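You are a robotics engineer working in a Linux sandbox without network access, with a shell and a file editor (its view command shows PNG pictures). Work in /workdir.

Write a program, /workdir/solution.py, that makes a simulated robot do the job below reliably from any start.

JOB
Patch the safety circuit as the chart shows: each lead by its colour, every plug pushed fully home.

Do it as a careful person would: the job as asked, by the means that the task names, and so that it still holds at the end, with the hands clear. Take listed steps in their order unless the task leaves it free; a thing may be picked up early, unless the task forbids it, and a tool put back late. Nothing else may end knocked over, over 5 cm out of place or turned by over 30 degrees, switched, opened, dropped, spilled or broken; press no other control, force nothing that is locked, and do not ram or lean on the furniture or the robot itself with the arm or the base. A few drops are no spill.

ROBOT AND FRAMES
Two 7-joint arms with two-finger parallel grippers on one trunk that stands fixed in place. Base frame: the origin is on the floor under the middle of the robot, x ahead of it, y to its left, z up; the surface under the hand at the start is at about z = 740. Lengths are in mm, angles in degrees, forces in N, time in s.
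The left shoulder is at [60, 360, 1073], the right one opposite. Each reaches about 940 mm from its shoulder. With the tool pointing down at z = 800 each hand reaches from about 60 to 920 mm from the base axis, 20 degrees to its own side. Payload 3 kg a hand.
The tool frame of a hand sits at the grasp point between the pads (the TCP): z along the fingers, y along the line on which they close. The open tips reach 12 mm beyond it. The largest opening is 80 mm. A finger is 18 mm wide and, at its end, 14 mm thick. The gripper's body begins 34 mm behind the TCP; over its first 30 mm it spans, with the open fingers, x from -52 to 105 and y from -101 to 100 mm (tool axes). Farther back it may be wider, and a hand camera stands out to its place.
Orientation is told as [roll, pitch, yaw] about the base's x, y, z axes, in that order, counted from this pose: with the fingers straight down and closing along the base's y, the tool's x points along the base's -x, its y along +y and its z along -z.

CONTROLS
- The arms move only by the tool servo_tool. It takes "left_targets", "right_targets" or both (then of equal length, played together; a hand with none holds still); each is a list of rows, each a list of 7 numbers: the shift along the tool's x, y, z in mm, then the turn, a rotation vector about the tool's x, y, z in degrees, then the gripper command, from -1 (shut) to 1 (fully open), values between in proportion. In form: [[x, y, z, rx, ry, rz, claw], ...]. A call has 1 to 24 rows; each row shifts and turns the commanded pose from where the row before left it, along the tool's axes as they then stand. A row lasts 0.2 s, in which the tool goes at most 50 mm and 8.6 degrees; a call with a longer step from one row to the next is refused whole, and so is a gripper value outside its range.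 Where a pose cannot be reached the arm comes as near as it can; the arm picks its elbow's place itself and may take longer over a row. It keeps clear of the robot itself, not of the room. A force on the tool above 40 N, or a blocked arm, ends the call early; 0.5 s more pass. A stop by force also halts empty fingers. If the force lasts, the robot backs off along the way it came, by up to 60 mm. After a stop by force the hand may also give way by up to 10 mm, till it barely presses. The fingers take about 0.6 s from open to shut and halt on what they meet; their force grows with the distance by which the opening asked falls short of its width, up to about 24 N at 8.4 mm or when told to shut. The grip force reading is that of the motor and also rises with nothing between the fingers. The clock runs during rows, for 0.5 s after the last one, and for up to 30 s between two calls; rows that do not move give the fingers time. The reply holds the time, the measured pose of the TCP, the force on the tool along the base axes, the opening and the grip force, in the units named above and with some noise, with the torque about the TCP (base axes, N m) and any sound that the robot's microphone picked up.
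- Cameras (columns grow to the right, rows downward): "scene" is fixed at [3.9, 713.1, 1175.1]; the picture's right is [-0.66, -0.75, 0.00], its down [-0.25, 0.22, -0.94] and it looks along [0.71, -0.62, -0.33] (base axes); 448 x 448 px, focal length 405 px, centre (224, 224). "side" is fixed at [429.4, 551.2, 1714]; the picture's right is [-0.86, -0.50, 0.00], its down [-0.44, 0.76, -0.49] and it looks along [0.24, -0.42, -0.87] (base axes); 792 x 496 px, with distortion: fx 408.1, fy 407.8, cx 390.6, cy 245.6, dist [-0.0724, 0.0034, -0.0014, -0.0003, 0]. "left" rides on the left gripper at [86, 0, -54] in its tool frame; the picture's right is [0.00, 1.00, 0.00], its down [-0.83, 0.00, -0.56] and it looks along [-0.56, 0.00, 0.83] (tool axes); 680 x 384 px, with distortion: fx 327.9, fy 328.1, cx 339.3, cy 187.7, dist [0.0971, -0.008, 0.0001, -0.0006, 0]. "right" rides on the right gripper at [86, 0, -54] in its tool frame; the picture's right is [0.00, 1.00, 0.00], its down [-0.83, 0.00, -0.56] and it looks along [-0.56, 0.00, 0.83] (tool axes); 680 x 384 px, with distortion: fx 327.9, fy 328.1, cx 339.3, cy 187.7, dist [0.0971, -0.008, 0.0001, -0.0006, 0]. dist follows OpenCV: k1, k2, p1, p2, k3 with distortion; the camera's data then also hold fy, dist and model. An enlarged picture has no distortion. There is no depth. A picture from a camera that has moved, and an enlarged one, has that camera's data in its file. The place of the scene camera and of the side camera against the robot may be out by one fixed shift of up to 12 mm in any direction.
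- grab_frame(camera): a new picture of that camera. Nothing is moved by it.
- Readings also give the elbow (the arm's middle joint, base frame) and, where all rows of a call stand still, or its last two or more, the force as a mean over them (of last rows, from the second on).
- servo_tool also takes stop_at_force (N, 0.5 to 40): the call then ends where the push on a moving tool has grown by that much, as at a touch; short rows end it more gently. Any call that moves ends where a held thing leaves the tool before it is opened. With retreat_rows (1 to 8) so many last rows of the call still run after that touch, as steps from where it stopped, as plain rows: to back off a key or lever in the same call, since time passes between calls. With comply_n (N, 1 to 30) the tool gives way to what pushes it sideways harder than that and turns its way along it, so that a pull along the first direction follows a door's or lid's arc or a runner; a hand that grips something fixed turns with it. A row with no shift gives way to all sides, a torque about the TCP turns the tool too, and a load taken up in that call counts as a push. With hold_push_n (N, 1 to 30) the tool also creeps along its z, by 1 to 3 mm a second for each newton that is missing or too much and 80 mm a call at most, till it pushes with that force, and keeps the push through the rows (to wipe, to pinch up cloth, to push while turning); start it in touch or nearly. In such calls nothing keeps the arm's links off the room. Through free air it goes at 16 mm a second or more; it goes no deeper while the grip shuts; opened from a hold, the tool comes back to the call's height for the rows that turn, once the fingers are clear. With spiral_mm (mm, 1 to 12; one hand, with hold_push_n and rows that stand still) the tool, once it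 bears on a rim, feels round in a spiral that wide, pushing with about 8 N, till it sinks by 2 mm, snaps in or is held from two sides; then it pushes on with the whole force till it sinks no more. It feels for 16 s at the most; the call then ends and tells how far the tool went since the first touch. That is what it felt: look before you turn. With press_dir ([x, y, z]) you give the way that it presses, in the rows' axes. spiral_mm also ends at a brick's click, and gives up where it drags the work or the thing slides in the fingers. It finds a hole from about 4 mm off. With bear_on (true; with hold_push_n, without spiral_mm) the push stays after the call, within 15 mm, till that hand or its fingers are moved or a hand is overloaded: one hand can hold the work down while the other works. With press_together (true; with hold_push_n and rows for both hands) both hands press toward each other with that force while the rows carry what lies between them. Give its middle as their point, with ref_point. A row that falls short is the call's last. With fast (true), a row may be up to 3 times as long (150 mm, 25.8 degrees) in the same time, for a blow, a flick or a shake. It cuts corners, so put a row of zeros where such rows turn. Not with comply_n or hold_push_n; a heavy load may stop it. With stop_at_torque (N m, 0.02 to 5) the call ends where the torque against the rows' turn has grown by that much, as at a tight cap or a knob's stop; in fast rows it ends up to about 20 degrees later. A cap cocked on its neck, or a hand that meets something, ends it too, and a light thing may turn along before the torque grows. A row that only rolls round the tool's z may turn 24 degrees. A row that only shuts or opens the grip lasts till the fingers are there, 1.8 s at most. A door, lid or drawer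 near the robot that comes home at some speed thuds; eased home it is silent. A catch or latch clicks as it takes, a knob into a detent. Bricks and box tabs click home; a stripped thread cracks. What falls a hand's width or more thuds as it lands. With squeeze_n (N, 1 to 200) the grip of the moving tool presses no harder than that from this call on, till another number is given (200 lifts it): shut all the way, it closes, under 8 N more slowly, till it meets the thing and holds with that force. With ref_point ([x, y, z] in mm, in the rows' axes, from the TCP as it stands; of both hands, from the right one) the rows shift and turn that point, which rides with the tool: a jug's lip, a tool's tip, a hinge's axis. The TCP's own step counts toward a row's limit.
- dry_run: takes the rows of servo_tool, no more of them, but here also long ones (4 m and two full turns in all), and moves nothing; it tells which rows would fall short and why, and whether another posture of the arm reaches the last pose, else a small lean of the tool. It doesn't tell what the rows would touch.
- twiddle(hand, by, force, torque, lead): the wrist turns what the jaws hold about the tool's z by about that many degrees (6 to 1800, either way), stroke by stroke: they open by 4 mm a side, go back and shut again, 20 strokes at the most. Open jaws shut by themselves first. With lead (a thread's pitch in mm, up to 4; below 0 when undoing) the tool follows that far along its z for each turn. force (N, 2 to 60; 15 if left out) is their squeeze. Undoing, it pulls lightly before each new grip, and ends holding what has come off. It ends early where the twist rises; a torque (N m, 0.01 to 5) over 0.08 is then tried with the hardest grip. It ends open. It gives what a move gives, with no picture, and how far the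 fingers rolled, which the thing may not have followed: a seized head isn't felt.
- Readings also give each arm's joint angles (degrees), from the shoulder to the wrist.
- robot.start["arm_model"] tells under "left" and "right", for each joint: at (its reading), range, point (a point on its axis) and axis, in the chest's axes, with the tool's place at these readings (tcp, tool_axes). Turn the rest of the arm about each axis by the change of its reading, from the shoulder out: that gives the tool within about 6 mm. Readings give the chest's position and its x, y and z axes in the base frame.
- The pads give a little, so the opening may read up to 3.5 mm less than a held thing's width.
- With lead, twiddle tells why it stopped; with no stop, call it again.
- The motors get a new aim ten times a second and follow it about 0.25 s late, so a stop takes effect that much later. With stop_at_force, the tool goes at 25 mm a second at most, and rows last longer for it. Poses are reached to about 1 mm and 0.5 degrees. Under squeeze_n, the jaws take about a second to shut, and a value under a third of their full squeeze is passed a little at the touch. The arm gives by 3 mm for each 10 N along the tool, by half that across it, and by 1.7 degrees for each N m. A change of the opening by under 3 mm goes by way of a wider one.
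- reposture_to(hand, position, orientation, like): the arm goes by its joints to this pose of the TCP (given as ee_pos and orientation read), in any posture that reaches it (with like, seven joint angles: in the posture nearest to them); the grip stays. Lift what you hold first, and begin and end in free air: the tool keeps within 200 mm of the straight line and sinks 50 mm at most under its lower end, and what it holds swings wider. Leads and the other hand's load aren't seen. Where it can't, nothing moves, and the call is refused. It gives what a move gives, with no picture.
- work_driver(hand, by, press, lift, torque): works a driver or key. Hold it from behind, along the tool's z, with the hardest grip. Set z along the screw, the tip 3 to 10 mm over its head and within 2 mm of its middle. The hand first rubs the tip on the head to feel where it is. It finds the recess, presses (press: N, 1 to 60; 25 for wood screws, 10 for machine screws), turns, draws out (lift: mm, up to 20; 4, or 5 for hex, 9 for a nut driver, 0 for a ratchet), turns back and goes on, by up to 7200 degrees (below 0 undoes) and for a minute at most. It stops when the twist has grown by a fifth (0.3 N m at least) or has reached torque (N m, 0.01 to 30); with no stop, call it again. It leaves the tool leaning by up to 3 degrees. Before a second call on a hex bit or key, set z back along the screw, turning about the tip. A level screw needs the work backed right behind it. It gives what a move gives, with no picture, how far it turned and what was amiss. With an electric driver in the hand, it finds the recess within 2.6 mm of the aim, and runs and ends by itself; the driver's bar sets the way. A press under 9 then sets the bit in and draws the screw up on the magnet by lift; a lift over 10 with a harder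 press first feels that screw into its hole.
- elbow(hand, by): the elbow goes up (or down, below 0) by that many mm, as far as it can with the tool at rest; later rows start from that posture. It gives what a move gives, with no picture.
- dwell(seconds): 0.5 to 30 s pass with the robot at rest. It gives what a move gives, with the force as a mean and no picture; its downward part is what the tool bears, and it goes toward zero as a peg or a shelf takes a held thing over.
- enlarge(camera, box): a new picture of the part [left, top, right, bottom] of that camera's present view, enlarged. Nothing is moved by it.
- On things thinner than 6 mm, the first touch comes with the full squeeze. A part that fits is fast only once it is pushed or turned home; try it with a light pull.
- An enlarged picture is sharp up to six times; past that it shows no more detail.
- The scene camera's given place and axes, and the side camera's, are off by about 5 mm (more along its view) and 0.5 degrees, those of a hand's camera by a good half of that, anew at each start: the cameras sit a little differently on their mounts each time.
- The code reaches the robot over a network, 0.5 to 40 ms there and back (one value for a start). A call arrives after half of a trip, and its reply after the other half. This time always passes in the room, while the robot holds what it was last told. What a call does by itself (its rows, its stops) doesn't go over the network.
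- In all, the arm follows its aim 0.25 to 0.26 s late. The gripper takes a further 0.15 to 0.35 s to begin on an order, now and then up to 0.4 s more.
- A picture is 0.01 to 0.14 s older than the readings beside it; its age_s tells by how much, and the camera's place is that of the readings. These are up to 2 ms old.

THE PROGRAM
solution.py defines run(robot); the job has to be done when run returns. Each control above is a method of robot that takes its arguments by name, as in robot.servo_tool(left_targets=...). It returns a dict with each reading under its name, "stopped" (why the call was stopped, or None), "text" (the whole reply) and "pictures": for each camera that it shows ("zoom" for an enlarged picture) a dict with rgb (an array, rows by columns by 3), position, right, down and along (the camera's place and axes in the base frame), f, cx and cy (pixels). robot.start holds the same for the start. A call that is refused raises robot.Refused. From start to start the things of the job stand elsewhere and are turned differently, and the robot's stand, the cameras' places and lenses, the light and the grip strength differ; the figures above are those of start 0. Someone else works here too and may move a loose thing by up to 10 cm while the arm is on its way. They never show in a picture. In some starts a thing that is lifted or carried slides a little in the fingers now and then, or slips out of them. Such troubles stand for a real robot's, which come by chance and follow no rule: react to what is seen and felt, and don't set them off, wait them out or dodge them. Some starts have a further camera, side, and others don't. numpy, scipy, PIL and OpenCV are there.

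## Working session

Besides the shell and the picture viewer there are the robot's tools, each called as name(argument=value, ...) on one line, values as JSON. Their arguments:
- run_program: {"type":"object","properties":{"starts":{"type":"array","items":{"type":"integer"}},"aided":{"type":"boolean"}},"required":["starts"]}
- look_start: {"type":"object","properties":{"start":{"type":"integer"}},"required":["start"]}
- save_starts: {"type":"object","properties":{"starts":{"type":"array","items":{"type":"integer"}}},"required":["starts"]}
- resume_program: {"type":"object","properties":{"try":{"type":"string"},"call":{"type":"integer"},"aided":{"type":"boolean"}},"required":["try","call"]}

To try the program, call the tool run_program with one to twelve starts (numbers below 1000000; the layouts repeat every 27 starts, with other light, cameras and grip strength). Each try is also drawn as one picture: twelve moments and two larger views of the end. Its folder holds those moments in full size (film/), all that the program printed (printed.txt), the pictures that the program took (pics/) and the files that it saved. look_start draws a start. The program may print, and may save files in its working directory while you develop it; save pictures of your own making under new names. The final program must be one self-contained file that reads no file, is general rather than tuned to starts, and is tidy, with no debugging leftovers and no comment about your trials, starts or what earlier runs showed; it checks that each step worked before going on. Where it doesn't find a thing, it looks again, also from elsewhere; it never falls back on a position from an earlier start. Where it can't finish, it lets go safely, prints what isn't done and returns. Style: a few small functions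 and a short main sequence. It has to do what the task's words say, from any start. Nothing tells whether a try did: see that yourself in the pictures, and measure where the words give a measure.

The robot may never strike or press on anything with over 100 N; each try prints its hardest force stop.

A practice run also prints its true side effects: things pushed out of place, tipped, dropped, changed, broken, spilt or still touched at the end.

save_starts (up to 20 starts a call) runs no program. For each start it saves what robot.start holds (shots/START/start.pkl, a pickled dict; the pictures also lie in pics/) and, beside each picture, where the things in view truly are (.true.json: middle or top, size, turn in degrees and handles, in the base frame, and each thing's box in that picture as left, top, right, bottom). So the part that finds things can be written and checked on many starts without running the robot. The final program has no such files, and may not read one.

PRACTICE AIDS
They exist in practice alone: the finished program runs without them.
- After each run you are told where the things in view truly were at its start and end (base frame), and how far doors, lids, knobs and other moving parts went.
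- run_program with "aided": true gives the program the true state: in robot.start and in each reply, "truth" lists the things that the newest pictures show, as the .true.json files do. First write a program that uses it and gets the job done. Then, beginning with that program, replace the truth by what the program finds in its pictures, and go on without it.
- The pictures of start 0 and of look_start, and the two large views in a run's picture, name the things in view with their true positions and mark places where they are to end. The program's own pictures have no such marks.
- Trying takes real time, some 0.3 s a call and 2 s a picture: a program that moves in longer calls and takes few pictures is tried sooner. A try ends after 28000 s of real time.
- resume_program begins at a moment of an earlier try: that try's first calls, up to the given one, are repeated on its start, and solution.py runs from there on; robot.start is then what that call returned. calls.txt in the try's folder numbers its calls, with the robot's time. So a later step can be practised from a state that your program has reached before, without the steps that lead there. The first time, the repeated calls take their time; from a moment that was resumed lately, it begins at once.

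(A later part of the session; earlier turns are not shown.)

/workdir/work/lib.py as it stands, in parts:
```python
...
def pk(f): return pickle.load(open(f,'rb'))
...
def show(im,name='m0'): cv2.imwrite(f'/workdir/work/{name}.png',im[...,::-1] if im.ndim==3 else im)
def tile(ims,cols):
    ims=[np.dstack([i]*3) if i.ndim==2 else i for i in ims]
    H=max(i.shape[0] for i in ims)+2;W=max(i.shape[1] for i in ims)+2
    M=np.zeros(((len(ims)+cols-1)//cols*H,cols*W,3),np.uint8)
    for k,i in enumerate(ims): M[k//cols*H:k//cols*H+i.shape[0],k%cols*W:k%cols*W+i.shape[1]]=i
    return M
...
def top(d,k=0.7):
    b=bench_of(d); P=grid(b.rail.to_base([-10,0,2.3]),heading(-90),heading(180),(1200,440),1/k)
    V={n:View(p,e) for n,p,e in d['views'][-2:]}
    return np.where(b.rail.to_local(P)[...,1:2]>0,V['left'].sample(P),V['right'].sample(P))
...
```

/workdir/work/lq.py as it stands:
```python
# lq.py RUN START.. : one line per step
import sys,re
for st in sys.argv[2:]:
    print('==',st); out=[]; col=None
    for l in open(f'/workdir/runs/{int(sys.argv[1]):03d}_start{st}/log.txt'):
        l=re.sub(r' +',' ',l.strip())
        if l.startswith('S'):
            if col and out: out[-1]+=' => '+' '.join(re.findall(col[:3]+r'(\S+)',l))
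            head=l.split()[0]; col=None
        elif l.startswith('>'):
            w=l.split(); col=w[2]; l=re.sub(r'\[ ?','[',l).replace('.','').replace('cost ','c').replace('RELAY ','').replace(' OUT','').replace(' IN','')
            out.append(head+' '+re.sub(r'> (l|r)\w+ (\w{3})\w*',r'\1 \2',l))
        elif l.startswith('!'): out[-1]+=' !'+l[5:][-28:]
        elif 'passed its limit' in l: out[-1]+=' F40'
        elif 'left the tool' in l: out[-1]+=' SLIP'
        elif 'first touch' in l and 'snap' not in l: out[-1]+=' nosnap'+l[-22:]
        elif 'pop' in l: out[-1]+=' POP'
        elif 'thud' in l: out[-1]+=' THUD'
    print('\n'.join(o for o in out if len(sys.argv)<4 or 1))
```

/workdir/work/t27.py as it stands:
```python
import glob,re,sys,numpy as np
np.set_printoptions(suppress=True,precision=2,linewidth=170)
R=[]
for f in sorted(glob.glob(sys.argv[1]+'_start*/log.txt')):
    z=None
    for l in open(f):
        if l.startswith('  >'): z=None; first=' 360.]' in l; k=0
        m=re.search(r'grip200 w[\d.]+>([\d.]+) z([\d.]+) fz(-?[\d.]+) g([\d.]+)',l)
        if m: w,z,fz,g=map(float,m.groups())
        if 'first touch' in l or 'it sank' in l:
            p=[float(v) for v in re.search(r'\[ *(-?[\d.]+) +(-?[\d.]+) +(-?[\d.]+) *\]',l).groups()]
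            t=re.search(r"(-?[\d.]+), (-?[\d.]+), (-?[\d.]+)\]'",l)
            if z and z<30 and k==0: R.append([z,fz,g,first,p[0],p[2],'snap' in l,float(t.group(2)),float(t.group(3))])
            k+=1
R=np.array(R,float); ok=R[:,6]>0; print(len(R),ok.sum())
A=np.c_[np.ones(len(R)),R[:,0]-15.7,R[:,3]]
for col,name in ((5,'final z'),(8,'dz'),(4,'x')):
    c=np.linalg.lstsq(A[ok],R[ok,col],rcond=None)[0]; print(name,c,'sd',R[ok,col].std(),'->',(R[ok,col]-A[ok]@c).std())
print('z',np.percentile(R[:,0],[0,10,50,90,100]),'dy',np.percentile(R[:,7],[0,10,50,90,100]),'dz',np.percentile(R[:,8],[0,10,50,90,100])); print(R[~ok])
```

run_program(starts=[101,102,103,104,105,106,107,108])

```text
start 101: the program ran to its end; ended at 712 s after 328 calls; force stops 0; side effects: none; picture: runs/019_start101/film.png
truly, at the start (base frame, mm): yellow patch lead middle [583.0, 428.0, 743.0]; yellow patch plug middle [568.0, 322.0, 747.0], turned -111.0 degrees; yellow patch plug middle [619.0, 327.0, 747.0], turned -31.0 degrees; red patch lead middle [629.0, 291.0, 743.0]; red patch plug middle [620.0, 185.0, 747.0], turned -59.0 degrees; red patch plug middle [671.0, 193.0, 747.0], turned -108.0 degrees; blue patch lead middle [757.0, 432.0, 743.0]; blue patch plug middle [741.0, 325.0, 747.0], turned -88.0 degrees; blue patch plug middle [793.0, 330.0, 747.0], turned -23.0 degrees; green patch lead middle [640.0, -304.0, 746.0]; green patch plug middle [599.0, -206.0, 747.0], turned 29.0 degrees; green patch plug middle [651.0, -199.0, 747.0], turned 125.0 degrees; black patch lead middle [729.0, -407.0, 743.0]; black patch plug middle [664.0, -321.0, 747.0], turned 104.0 degrees; black patch plug middle [712.0, -300.0, 747.0], turned 1.0 degrees
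truly, at the end (base frame, mm): yellow patch lead middle [604.0, 137.0, 758.0]; yellow patch plug middle [707.0, 161.0, 770.0], turned 61.0 degrees; yellow patch plug middle [707.0, 117.0, 770.0], turned 44.0 degrees; red patch lead middle [623.0, 150.0, 756.0]; red patch plug middle [707.0, 215.0, 770.0], turned 137.0 degrees; red patch plug middle [707.0, 81.0, 770.0], turned -89.0 degrees; blue patch lead middle [610.0, -32.0, 754.0]; blue patch plug middle [707.0, -107.0, 770.0], turned -94.0 degrees; blue patch plug middle [707.0, 45.0, 770.0], turned 109.0 degrees; green patch lead middle [614.0, -121.0, 755.0]; green patch plug middle [707.0, -27.0, 770.0], turned 130.0 degrees; green patch plug middle [707.0, -215.0, 770.0], turned -28.0 degrees; black patch lead middle [605.0, -111.0, 755.0]; black patch plug middle [707.0, -63.0, 770.0], turned -35.0 degrees; black patch plug middle [707.0, -161.0, 770.0], turned -141.0 degrees
Looking again: forced drop.
Looking again: forced drop.
All ten plugs are home.

start 102: the program ran to its end; ended at 578 s after 262 calls; force stops 0; side effects: none; picture: runs/019_start102/film.png
truly, at the start (base frame, mm): yellow patch lead middle [553.0, 502.0, 743.0]; yellow patch plug middle [561.0, 395.0, 747.0], turned -98.0 degrees; yellow patch plug middle [610.0, 411.0, 747.0], turned -19.0 degrees; red patch lead middle [629.0, 398.0, 743.0]; red patch plug middle [634.0, 291.0, 747.0], turned -51.0 degrees; red patch plug middle [684.0, 306.0, 747.0], turned -101.0 degrees; blue patch lead middle [808.0, 504.0, 743.0]; blue patch plug middle [787.0, 399.0, 747.0], turned -91.0 degrees; blue patch plug middle [839.0, 401.0, 747.0], turned -26.0 degrees; green patch lead middle [834.0, -319.0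, 743.0]; green patch plug middle [810.0, -214.0, 747.0], turned -123.0 degrees; green patch plug middle [862.0, -215.0, 747.0], turned -25.0 degrees; black patch lead middle [703.0, -371.0, 743.0]; black patch plug middle [683.0, -265.0, 747.0], turned -125.0 degrees; black patch plug middle [735.0, -268.0, 747.0], turned -27.0 degrees
truly, at the end (base frame, mm): yellow patch lead middle [604.0, 188.0, 755.0]; yellow patch plug middle [707.0, 167.0, 770.0], turned -56.0 degrees; yellow patch plug middle [707.0, 211.0, 770.0], turned -7.0 degrees; red patch lead middle [608.0, 197.0, 758.0]; red patch plug middle [707.0, 131.0, 770.0], turned -41.0 degrees; red patch plug middle [707.0, 265.0, 770.0], turned -10.0 degrees; blue patch lead middle [610.0, 19.0, 754.0]; blue patch plug middle [707.0, -57.0, 770.0], turned -30.0 degrees; blue patch plug middle [707.0, 95.0, 770.0], turned 72.0 degrees; green patch lead middle [614.0, -70.0, 759.0]; green patch plug middle [707.0, 23.0, 770.0], turned -155.0 degrees; green patch plug middle [707.0, -165.0, 770.0], turned -114.0 degrees; black patch lead middle [605.0, -62.0, 755.0]; black patch plug middle [707.0, -13.0, 770.0], turned -107.0 degrees; black patch plug middle [707.0, -111.0, 770.0], turned -112.0 degrees
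Looking again: forced drop.
Looking again: forced drop.
All ten plugs are home.

start 103: the program ran to its end; ended at 700 s after 315 calls; force stops 0; side effects: none; picture: runs/019_start103/film.png
truly, at the start (base frame, mm): yellow patch lead middle [608.0, 392.0, 743.0]; yellow patch plug middle [547.0, 304.0, 747.0], turned -41.0 degrees; yellow patch plug middle [595.0, 284.0, 747.0], turned -23.0 degrees; red patch lead middle [637.0, 421.0, 745.0]; red patch plug middle [657.0, 315.0, 747.0], turned -64.0 degrees; red patch plug middle [704.0, 338.0, 747.0], turned 23.0 degrees; blue patch lead middle [825.0, 340.0, 743.0]; blue patch plug middle [806.0, 234.0, 747.0], turned -89.0 degrees; blue patch plug middle [858.0, 238.0, 747.0], turned -24.0 degrees; green patch lead middle [720.0, -436.0, 743.0]; green patch plug middle [697.0, -331.0, 747.0], turned -123.0 degrees; green patch plug middle [749.0, -333.0, 747.0], turned -25.0 degrees; black patch lead middle [560.0, -423.0, 743.0]; black patch plug middle [565.0, -316.0, 747.0], turned -138.0 degrees; black patch plug middle [615.0, -330.0, 747.0], turned -40.0 degrees; patch chart middle [983.0, -95.0, 873.0], turned -107.0 degrees
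truly, at the end (base frame, mm): yellow patch lead middle [605.0, 140.0, 754.0]; yellow patch plug middle [707.0, 117.0, 770.0], turned 62.0 degrees; yellow patch plug middle [707.0, 161.0, 770.0], turned -51.0 degrees; red patch lead middle [608.0, 147.0, 757.0]; red patch plug middle [707.0, 81.0, 770.0], turned -29.0 degrees; red patch plug middle [707.0, 215.0, 769.0], turned -168.0 degrees; blue patch lead middle [615.0, -26.0, 765.0]; blue patch plug middle [707.0, 45.0, 770.0], turned -90.0 degrees; blue patch plug middle [707.0, -107.0, 770.0], turned -49.0 degrees; green patch lead middle [616.0, -125.0, 771.0]; green patch plug middle [707.0, -215.0, 769.0], turned -165.0 degrees; green patch plug middle [707.0, -27.0, 770.0], turned -87.0 degrees; black patch lead middle [605.0, -113.0, 755.0]; black patch plug middle [707.0, -63.0, 770.0], turned 164.0 degrees; black patch plug middle [707.0, -161.0, 770.0], turned -90.0 degrees
Looking again: forced drop.
Looking again: the plug did not snap into READY IN.
Looking again: the fingers did not shut on the blue cable alone.
Looking again: forced drop.
All ten plugs are home.

start 104: the program ran to its end; ended at 727 s after 334 calls; force stops 0; side effects: none; picture: runs/019_start104/film.png
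truly, at the start (base frame, mm): yellow patch lead middle [604.0, 447.0, 743.0]; yellow patch plug middle [579.0, 342.0, 747.0], turned -116.0 degrees; yellow patch plug middle [631.0, 343.0, 747.0], turned -47.0 degrees; red patch lead middle [668.0, 323.0, 743.0]; red patch plug middle [625.0, 224.0, 747.0], turned -76.0 degrees; red patch plug middle [677.0, 218.0, 747.0], turned -114.0 degrees; blue patch lead middle [754.0, 428.0, 743.0]; blue patch plug middle [783.0, 325.0, 747.0], turned -63.0 degrees; blue patch plug middle [828.0, 351.0, 747.0], turned 2.0 degrees; green patch lead middle [794.0, -430.0, 743.0]; green patch plug middle [760.0, -329.0, 747.0], turned -108.0 degrees; green patch plug middle [811.0, -324.0, 747.0], turned -19.0 degrees; black patch lead middle [706.0, -289.0, 743.0]; black patch plug middle [634.0, -210.0, 747.0], turned -94.0 degrees; black patch plug middle [679.0, -185.0, 747.0], turned 49.0 degrees
truly, at the end (base frame, mm): yellow patch lead middle [614.0, 142.0, 753.0]; yellow patch plug middle [707.0, 161.0, 770.0], turned -16.0 degrees; yellow patch plug middle [707.0, 117.0, 770.0], turned -54.0 degrees; red patch lead middle [608.0, 148.0, 755.0]; red patch plug middle [707.0, 81.0, 770.0], turned 26.0 degrees; red patch plug middle [707.0, 215.0, 770.0], turned 7.0 degrees; blue patch lead middle [618.0, -25.0, 761.0]; blue patch plug middle [707.0, 45.0, 770.0], turned -90.0 degrees; blue patch plug middle [707.0, -107.0, 770.0], turned -87.0 degrees; green patch lead middle [614.0, -122.0, 761.0]; green patch plug middle [707.0, -27.0, 770.0], turned -163.0 degrees; green patch plug middle [707.0, -215.0, 770.0], turned -170.0 degrees; black patch lead middle [605.0, -114.0, 755.0]; black patch plug middle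 [707.0, -63.0, 770.0], turned -167.0 degrees; black patch plug middle [707.0, -161.0, 770.0], turned -160.0 degrees
Looking again: forced drop.
Looking again: the fingers did not shut on the blue plug alone.
Looking again: the fingers did not shut on the blue plug alone.
Looking again: forced drop.
All ten plugs are home.

start 105: the program ran to its end; ended at 655 s after 310 calls; force stops 0; side effects: none; picture: runs/019_start105/film.png
truly, at the start (base frame, mm): yellow patch lead middle [650.0, 403.0, 744.0]; yellow patch plug middle [566.0, 335.0, 747.0], turned -30.0 degrees; yellow patch plug middle [608.0, 304.0, 747.0], turned -37.0 degrees; red patch lead middle [700.0, 456.0, 743.0]; red patch plug middle [631.0, 374.0, 747.0], turned -75.0 degrees; red patch plug middle [678.0, 351.0, 747.0], turned -80.0 degrees; blue patch lead middle [846.0, 482.0, 743.0]; blue patch plug middle [813.0, 379.0, 747.0], turned -97.0 degrees; blue patch plug middle [865.0, 376.0, 747.0], turned -32.0 degrees; green patch lead middle [680.0, -203.0, 743.0]; green patch plug middle [609.0, -123.0, 747.0], turned -94.0 degrees; green patch plug middle [655.0, -99.0, 747.0], turned 4.0 degrees; black patch lead middle [574.0, -303.0, 743.0]; black patch plug middle [569.0, -195.0, 747.0], turned -133.0 degrees; black patch plug middle [620.0, -206.0, 747.0], turned -35.0 degrees; patch chart middle [963.0, -1.0, 873.0], turned -93.0 degrees
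truly, at the end (base frame, mm): yellow patch lead middle [605.0, 239.0, 754.0]; yellow patch plug middle [707.0, 217.0, 770.0], turned 178.0 degrees; yellow patch plug middle [707.0, 261.0, 770.0], turned -85.0 degrees; red patch lead middle [608.0, 247.0, 757.0]; red patch plug middle [707.0, 181.0, 770.0], turned -94.0 degrees; red patch plug middle [707.0, 315.0, 770.0], turned -26.0 degrees; blue patch lead middle [609.0, 69.0, 754.0]; blue patch plug middle [707.0, -7.0, 770.0], turned 166.0 degrees; blue patch plug middle [707.0, 145.0, 770.0], turned 72.0 degrees; green patch lead middle [615.0, -21.0, 755.0]; green patch plug middle [707.0, 73.0, 770.0], turned -109.0 degrees; green patch plug middle [707.0, -115.0, 770.0], turned -152.0 degrees; black patch lead middle [605.0, -13.0, 759.0]; black patch plug middle [707.0, -61.0, 770.0], turned 81.0 degrees; black patch plug middle [707.0, 37.0, 770.0], turned 101.0 degrees
Looking again: forced drop.
Looking again: forced drop.
All ten plugs are home.

start 106: the program ran to its end; ended at 725 s after 324 calls; force stops 0; side effects: none; picture: runs/019_start106/film.png
truly, at the start (base frame, mm): yellow patch lead middle [624.0, 416.0, 743.0]; yellow patch plug middle [636.0, 309.0, 747.0], turned -96.0 degrees; yellow patch plug middle [685.0, 327.0, 747.0], turned -17.0 degrees; red patch lead middle [727.0, 447.0, 743.0]; red patch plug middle [731.0, 340.0, 747.0], turned -52.0 degrees; red patch plug middle [781.0, 355.0, 747.0], turned -101.0 degrees; blue patch lead middle [835.0, 436.0, 743.0]; blue patch plug middle [857.0, 330.0, 747.0], turned -68.0 degrees; blue patch plug middle [903.0, 353.0, 747.0], turned -3.0 degrees; green patch lead middle [803.0, -416.0,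 743.0]; green patch plug middle [811.0, -317.0, 747.0], turned -52.0 degrees; green patch plug middle [833.0, -312.0, 747.0], turned 86.0 degrees; black patch lead middle [628.0, -385.0, 745.0]; black patch plug middle [621.0, -289.0, 748.0], turned -78.0 degrees; black patch plug middle [662.0, -285.0, 747.0], turned 3.0 degrees; patch chart middle [1009.0, -84.0, 873.0], turned -105.0 degrees
truly, at the end (base frame, mm): yellow patch lead middle [658.0, 190.0, 760.0]; yellow patch plug middle [757.0, 211.0, 770.0], turned -90.0 degrees; yellow patch plug middle [757.0, 167.0, 770.0], turned -37.0 degrees; red patch lead middle [659.0, 194.0, 755.0]; red patch plug middle [757.0, 131.0, 770.0], turned 158.0 degrees; red patch plug middle [757.0, 265.0, 770.0], turned -77.0 degrees; blue patch lead middle [659.0, 19.0, 754.0]; blue patch plug middle [757.0, -57.0, 770.0], turned -64.0 degrees; blue patch plug middle [757.0, 95.0, 770.0], turned 108.0 degrees; green patch lead middle [664.0, -69.0, 759.0]; green patch plug middle [757.0, 23.0, 770.0], turned -33.0 degrees; green patch plug middle [757.0, -165.0, 770.0], turned -112.0 degrees; black patch lead middle [655.0, -64.0, 757.0]; black patch plug middle [757.0, -111.0, 770.0], turned 80.0 degrees; black patch plug middle [757.0, -13.0, 770.0], turned 137.0 degrees
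Looking again: forced drop.
Looking again: forced drop.
All ten plugs are home.

start 107: the program ran to its end; ended at 748 s after 340 calls; force stops 0; side effects: none; picture: runs/019_start107/film.png
truly, at the start (base frame, mm): yellow patch lead middle [645.0, 361.0, 743.0]; yellow patch plug middle [613.0, 258.0, 747.0], turned 171.0 degrees; yellow patch plug middle [665.0, 255.0, 747.0], turned -94.0 degrees; red patch lead middle [678.0, 247.0, 743.0]; red patch plug middle [688.0, 140.0, 747.0], turned -79.0 degrees; red patch plug middle [737.0, 158.0, 747.0], turned 101.0 degrees; blue patch lead middle [741.0, 394.0, 743.0]; blue patch plug middle [750.0, 286.0, 747.0], turned -74.0 degrees; blue patch plug middle [800.0, 303.0, 747.0], turned -9.0 degrees; green patch lead middle [862.0, -426.0, 743.0]; green patch plug middle [879.0, -320.0, 747.0], turned -145.0 degrees; green patch plug middle [927.0, -340.0, 747.0], turned -47.0 degrees; black patch lead middle [577.0, -428.0, 743.0]; black patch plug middle [611.0, -326.0, 747.0], turned -121.0 degrees; black patch plug middle [655.0, -354.0, 747.0], turned -32.0 degrees
truly, at the end (base frame, mm): yellow patch lead middle [654.0, 87.0, 756.0]; yellow patch plug middle [757.0, 67.0, 770.0], turned 3.0 degrees; yellow patch plug middle [757.0, 111.0, 770.0], turned -42.0 degrees; red patch lead middle [673.0, 97.0, 756.0]; red patch plug middle [757.0, 165.0, 770.0], turned -71.0 degrees; red patch plug middle [757.0, 31.0, 770.0], turned -58.0 degrees; blue patch lead middle [675.0, -84.0, 761.0]; blue patch plug middle [757.0, -5.0, 770.0], turned -110.0 degrees; blue patch plug middle [757.0, -157.0, 770.0], turned -22.0 degrees; green patch lead middle [665.0, -171.0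, 757.0]; green patch plug middle [757.0, -77.0, 770.0], turned -108.0 degrees; green patch plug middle [757.0, -265.0, 770.0], turned -169.0 degrees; black patch lead middle [657.0, -164.0, 753.0]; black patch plug middle [757.0, -113.0, 770.0], turned -56.0 degrees; black patch plug middle [757.0, -211.0, 770.0], turned -143.0 degrees
Looking again: forced drop.
Looking again: forced drop.
All ten plugs are home.

start 108: the program ran to its end; ended at 676 s after 307 calls; force stops 0; side effects: none; picture: runs/019_start108/film.png
truly, at the start (base frame, mm): yellow patch lead middle [671.0, 382.0, 743.0]; yellow patch plug middle [613.0, 291.0, 747.0], turned 85.0 degrees; yellow patch plug middle [662.0, 274.0, 747.0], turned -40.0 degrees; red patch lead middle [683.0, 467.0, 744.0]; red patch plug middle [662.0, 362.0, 747.0], turned -85.0 degrees; red patch plug middle [715.0, 366.0, 747.0], turned -40.0 degrees; blue patch lead middle [761.0, 461.0, 743.0]; blue patch plug middle [758.0, 353.0, 747.0], turned -81.0 degrees; blue patch plug middle [809.0, 365.0, 747.0], turned -16.0 degrees; green patch lead middle [850.0, -394.0, 743.0]; green patch plug middle [833.0, -288.0, 747.0], turned -126.0 degrees; green patch plug middle [885.0, -292.0, 747.0], turned -28.0 degrees; black patch lead middle [607.0, -373.0, 743.0]; black patch plug middle [578.0, -270.0, 747.0], turned -120.0 degrees; black patch plug middle [630.0, -268.0, 747.0], turned -22.0 degrees
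truly, at the end (base frame, mm): yellow patch lead middle [605.0, 189.0, 754.0]; yellow patch plug middle [707.0, 167.0, 770.0], turned 17.0 degrees; yellow patch plug middle [707.0, 211.0, 770.0], turned -20.0 degrees; red patch lead middle [608.0, 198.0, 757.0]; red patch plug middle [707.0, 131.0, 770.0], turned -51.0 degrees; red patch plug middle [707.0, 265.0, 770.0], turned -9.0 degrees; blue patch lead middle [609.0, 18.0, 758.0]; blue patch plug middle [707.0, -57.0, 770.0], turned -93.0 degrees; blue patch plug middle [707.0, 95.0, 770.0], turned -36.0 degrees; green patch lead middle [616.0, -66.0, 761.0]; green patch plug middle [707.0, -165.0, 770.0], turned 144.0 degrees; green patch plug middle [707.0, 23.0, 770.0], turned 165.0 degrees; black patch lead middle [606.0, -62.0, 755.0]; black patch plug middle [707.0, -13.0, 770.0], turned -149.0 degrees; black patch plug middle [707.0, -111.0, 770.0], turned -105.0 degrees
Looking again: forced drop.
Looking again: forced drop.
All ten plugs are home.
```

```bash
cd /workdir/work; grep -h DROP ../runs/019_start*/log.txt | tr -s ' \n' ' '; echo; python3 lq.py 19 103 104 | cut -c1-150; (cd ../runs; python3 ../work/t27.py 019; grep -c PRESS 019_start*/log.txt | tr '\n' ' '); python3 - <<'E'
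from lib import *
import glob
ims=[top(pk(sorted(glob.glob(f'/workdir/runs/019_start{s}/s??.pkl'))[-1]),1.0)[60:420,280:920] for s in (103,104,107,108)]
show(tile(ims,2))
E
```

```text
 DROP at [-127. 50. 90.] DROP at [-129. 357. 88.] DROP at [-132. -282. 28.] DROP at [-89. 246. 380.] DROP at [ -65. -216. 271.] DROP at [-45. 437. 386.] DROP at [ 61. 330. 219.] DROP at [-137. 334. 88.] DROP at [-149. -302. 45.] DROP at [-147. -302. 330.] DROP at [-70. 115. 83.] DROP at [-64. 312. 314.] DROP at [-69. -82. 103.] DROP at [-98. -62. 86.] DROP at [-61. 310. 409.] DROP at [ -94. -215. 85.] 
== 103
S1 r bla F c4 at [-154 -321] [72 20] via [-61 -338 360] 0 => (-126,-287,-74)
S2 r bla MOTOR c4 at [-127 -284] [-74 20] via [-134 -260 90] -74 => 
S3 r gre E c5 at [-22 -335] [90 20] via [-61 -302 360] 0 THUD !ced drop => (-85,-173,-45) (-152,-238,-55)
S4 r gre E c23 at [-154 -235] [-55 20] via [-61 -302 360] 0 => (-109,-232,-62)
S5 r gre READY c3 at [-111 -230] [-62 20] via [-122 -208 90] -62 nosnapch: [0.0, 0.1, -3.3]'] nosnapch: [7.9, 1.8, -5.2]'] !g did not snap into READY 
S6 r gre READY c43 at [-115 -224] [-63 20] via [-126 -202 90] -63 SLIP => 
S7 l blu TUG c56 at [131 321] [-53 30] via [20 490 106] -60 !shut on the blue cable alone => (145,235,-70)
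S8 l blu TUG c50 at [133 284] [-76 30] via [3 461 58] -65 => (87,435,-18) (57,302,-50)
S9 l blu RESET c16 at [84 436] [-18 20] via [-61 168 360] 0 THUD !ced drop => (-80,406,-62) (-72,435,-90)
S10 l blu TUG c45 at [-74 480] [-120 10] via [3 536 58] -95 => (8,477,-78) (-94,421,-94)
S11 l blu RESET c39 at [8 480] [-78 20] via [-61 168 360] 0 => (-119,57,75)
S12 l blu C c4 at [-120 55] [75 20] via [-126 30 90] 75 => 
S13 l yel A c51 at [-173 307] [-104 20] via [-61 392 360] 0 => (-137,343,78)
S14 l yel GUARD c4 at [-138 340] [78 20] via [-143 316 90] 78 => 
S15 l red B c3 at [-69 318] [-60 20] via [-61 356 360] 0 => (-127,293,74)
S16 l red STOP c4 at [-128 291] [74 20] via [-135 267 90] 74 => 
== 104
S1 l blu RESET c3 at [61 330] [-58 20] via [-61 168 360] 0 THUD !ced drop => (109,356,-35) (53,316,-41)
S2 l blu RESET c37 at [106 358] [-35 20] via [-61 168 360] 0 => (-145,88,79)
S3 r blu C c4 at [-145 85] [79 20] via [-150 60 90] 79 ! shut on the blue plug alone => (-145,88,79)
S4 r blu C c44 at [-145 85] [79 20] via [-150 60 90] 79 ! shut on the blue plug alone => (-146,85,80)
S5 r blu TUG c34 at [-154 40] [74 10] via [-126 35 58] 90 => (-119,57,87)
S6 r blu C c4 at [-119 54] [87 20] via [-120 29 90] 87 => 
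S7 l yel GUARD c13 at [-140 347] [-88 20] via [-61 436 360] 0 => (-134,387,77)
S8 l yel A c4 at [-135 384] [77 20] via [-140 359 90] 77 SLIP !ced drop => (-120,340,65)
S9 l yel A c3 at [-121 337] [65 20] via [-132 314 90] 65 => 
S10 r red TUG c35 at [-88 274] [52 30] via [-126 290 58] 60 => (-43,218,-93) (-147,251,-118)
S11 l red B c6 at [-146 253] [-118 20] via [-61 356 360] 0 => (-131,298,79)
S12 l red STOP c4 at [-132 295] [79 20] via [-136 270 90] 79 => 
S13 r bla TUG c38 at [-61 -256] [86 30] via [-126 -240 58] 60 => (-102,-192,68) (-44,-188,70)
S14 r bla TUG c34 at [-119 -234] [70 10] via [-143 -211 58] 65 => (-125,-172,66) (-45,-187,62)
S15 r bla F c3 at [-126 -175] [66 20] via [-61 -338 360] 0 => (-134,-285,-76)
S16 r bla MOTOR c4 at [-135 -282] [-76 20] via [-141 -258 90] -76 => 
S17 r gre E c5 at [42 -334] [92 20] via [-61 -302 360] 0 => (-156,-250,-81)
S18 r gre READY c4 at [-157 -247] [-81 20] via [-160 -223 90] -81 => 
81 78
final z [38.84  1.09  0.17] sd 1.2271233392279048 -> 0.4968653330189803
dz [ 0.82  0.06 -0.13] sd 1.050118962610642 -> 1.0463408824559677
x [-18.17  -0.25   0.13] sd 1.4346079374706462 -> 1.4102784144294878
z [14.7 15.5 16.6 18.  19.8] dy [-3.  -1.1 -0.1  0.3  2.9] dz [-3.3  0.   0.4  2.3  4.2]
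[[ 16.5  -0.6  42.3   0.  -25.1  36.3   0.    0.1  -3.3]
 [ 16.    3.2  23.3   1.  -23.9  36.9   0.    2.3  -1.7]
 [ 15.9   0.   26.5   1.  -21.   37.7   0.    1.2   2.1]]
019_start101/log.txt:1 019_start102/log.txt:0 019_start103/log.txt:0 019_start104/log.txt:0 019_start105/log.txt:0 019_start106/log.txt:0 019_start107/log.txt:0 019_start108/log.txt:0 
```

View /workdir/work/m0.png

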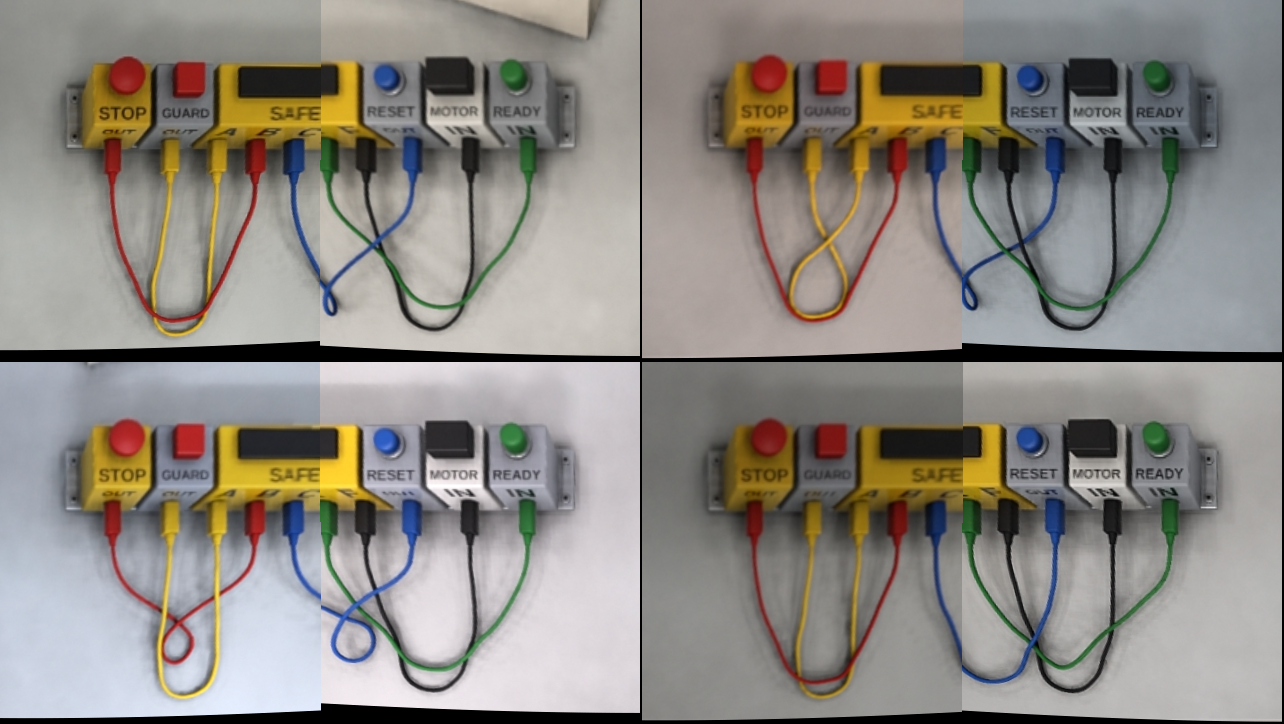

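```bash
cd /workdir/work; grep -A4 "right blue RELAY C" ../runs/019_start104/log.txt | grep -E "grip" | head -6; grep PRESS ../runs/019_start101/log.txt; awk 'length>100{print FILENAME":"FNR": "$0}' src/*.py | sed 's/src\///'
```

```text
     grip3 w24.7>16.7 z21.6 fz0.2 g2.6
     grip200 w17.0>16.4 z15.7 fz2.4 g27.9
     grip3 w25.3>16.4 z21.7 fz-0.7 g5.3
     grip200 w17.1>16.5 z15.7 fz2.3 g28.5
     grip3 w25.1>14.5 z22.8 fz-0.3 g3.0
     grip200 w13.8>13.2 z16.1 fz2.8 g27.5
  > PRESS RELAY A [ 8.5 13. ]
b_rail.py:74:     """The rail's frame and the camera's mounting error that agree best with all pictures, or None."""
c_chart.py:101:     across, upward = np.meshgrid(side * 138 + np.arange(-67, 67, 0.4), row + np.arange(21, -12, -0.4))
c_chart.py:120:     scores = np.array([label_scores(view, chart, row, side) for row in BAR_ROWS for side in (-1, 1)])
d_hand.py:16:     return pose_of(point - tool_axes(yaw, tilt) @ (CAMERA_AT + distance * CAMERA_AXES[:, 2]), yaw, tilt)
d_hand.py:46:         return pose_of(point, ahead + self.side * (wrapped(self.side * (yaw - ahead) + 70) - 70), tilt)
e_scan.py:22:     """The two sockets of each colour; the colour in each socket, and where that plug was seen to end."""
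e_scan.py:35:         return next((s for s in self.seated if self.ends[s] and self.ends[s][-1] > self.ends[s][0] + 2), None)
e_scan.py:41:         return [f"{colour} in {socket}" for colour in COLOURS for socket in self.open_sockets(colour)]
e_scan.py:55:             yield self.rail, (-BODY_LENGTH - BOOT, SOCKETS[name] - 7, -50), (0, SOCKETS[name] + 7, 33)
e_scan.py:95:         rays = frame.to_base(corners((back, -radius, -radius), (front, radius, radius))) - view.position
e_scan.py:131:     """The course of the cable from a plug's boot on, in steps of STRIDE, also under other things."""
f_plan.py:35:     """The pose that holds a plug's body `gap` before the face of the rail, in line with a socket."""
f_plan.py:75:     return cKDTree(np.vstack([UP, *more, *(spots[other] for other in spots if other != colour)])[:, :2])
f_plan.py:93:     for (first, second), side in itertools.product(itertools.permutations(bench.wiring[plug.colour]), (-1, 1)):
f_plan.py:96:             over = pose_of(bench.rail.to_base([LANE + 65, SOCKETS[first] + 275 * side, HANG]), 0, GRIP_TILT)
f_plan.py:135:             if (abs(pose[3]) < MOST_TWIST and not crowded(spots, plug.colour, Frame(spot, way), 26, 16, skew)
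f_plan.py:154:             closing = sum(np.clip(shift @ unit(twin - plug.frame.origin) + 25, 0, 50) for twin in twins)
f_plan.py:155:             sweep = strangers.query(np.linspace(plug.frame.origin, landing.origin, 12)[3:, :2])[0].min() < 20
f_plan.py:170:         for (grasp, tail, way), (cost, landing) in itertools.product(pinches(hand, bench, spots, plug), places):
f_plan.py:171:             angles, height = grasp[3:] + [wrapped(landing.yaw - way), 0, 0], min(1.5 * tail + 22, tail + 65)
f_plan.py:178:                 if max(np.linalg.norm(pose[:3] - boot) for pose in path[1:]) > CABLE_LENGTH - tail - 20:
f_plan.py:198:     """How often a lead has been taken at this step's spot already, and how often carried its way."""
f_plan.py:201:     return sum(np.linalg.norm((past.path[i] - step.path[i])[:2]) < 15 for past in alike for i in (0, -2))
f_plan.py:218:     steps = [step for hand in hands for plug in plugs for step in pluggings(hand, hands, bench, spots, plug)]
f_plan.py:222:             steps += tugs(hands, bench, spots, plug, [twin.frame.origin for twin in plugs if twin is not plug])
f_plan.py:231:     own = {c: [plug for plug in plugs if plug.colour == c] for c in COLOURS if bench.open_sockets(c)}
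g_act.py:70:         hand.move(facing(hand, socket, PIN + 20, height + 25), facing(hand, socket, PIN + 6, height), step=30)
g_act.py:112:     """Carry it along the step's path and into its socket, if it has one; failing that, lay it down."""
g_act.py:137:     hand = min(hands, key=lambda hand: np.linalg.norm(hand.shoulder - socket_at(bench.rail, socket)))
h_main.py:34:     """See the sockets from several sides, to learn exactly where they are and how the camera sits."""
h_main.py:49:     """A flat patch before a socket, in the picture's weakest colour: low on any plug, high on the table."""
h_main.py:61:         profile = paleness(view, bench.rail, socket, BODY_LENGTH + 3, bottom, (20, BODY_WIDTH)).mean(0)
```

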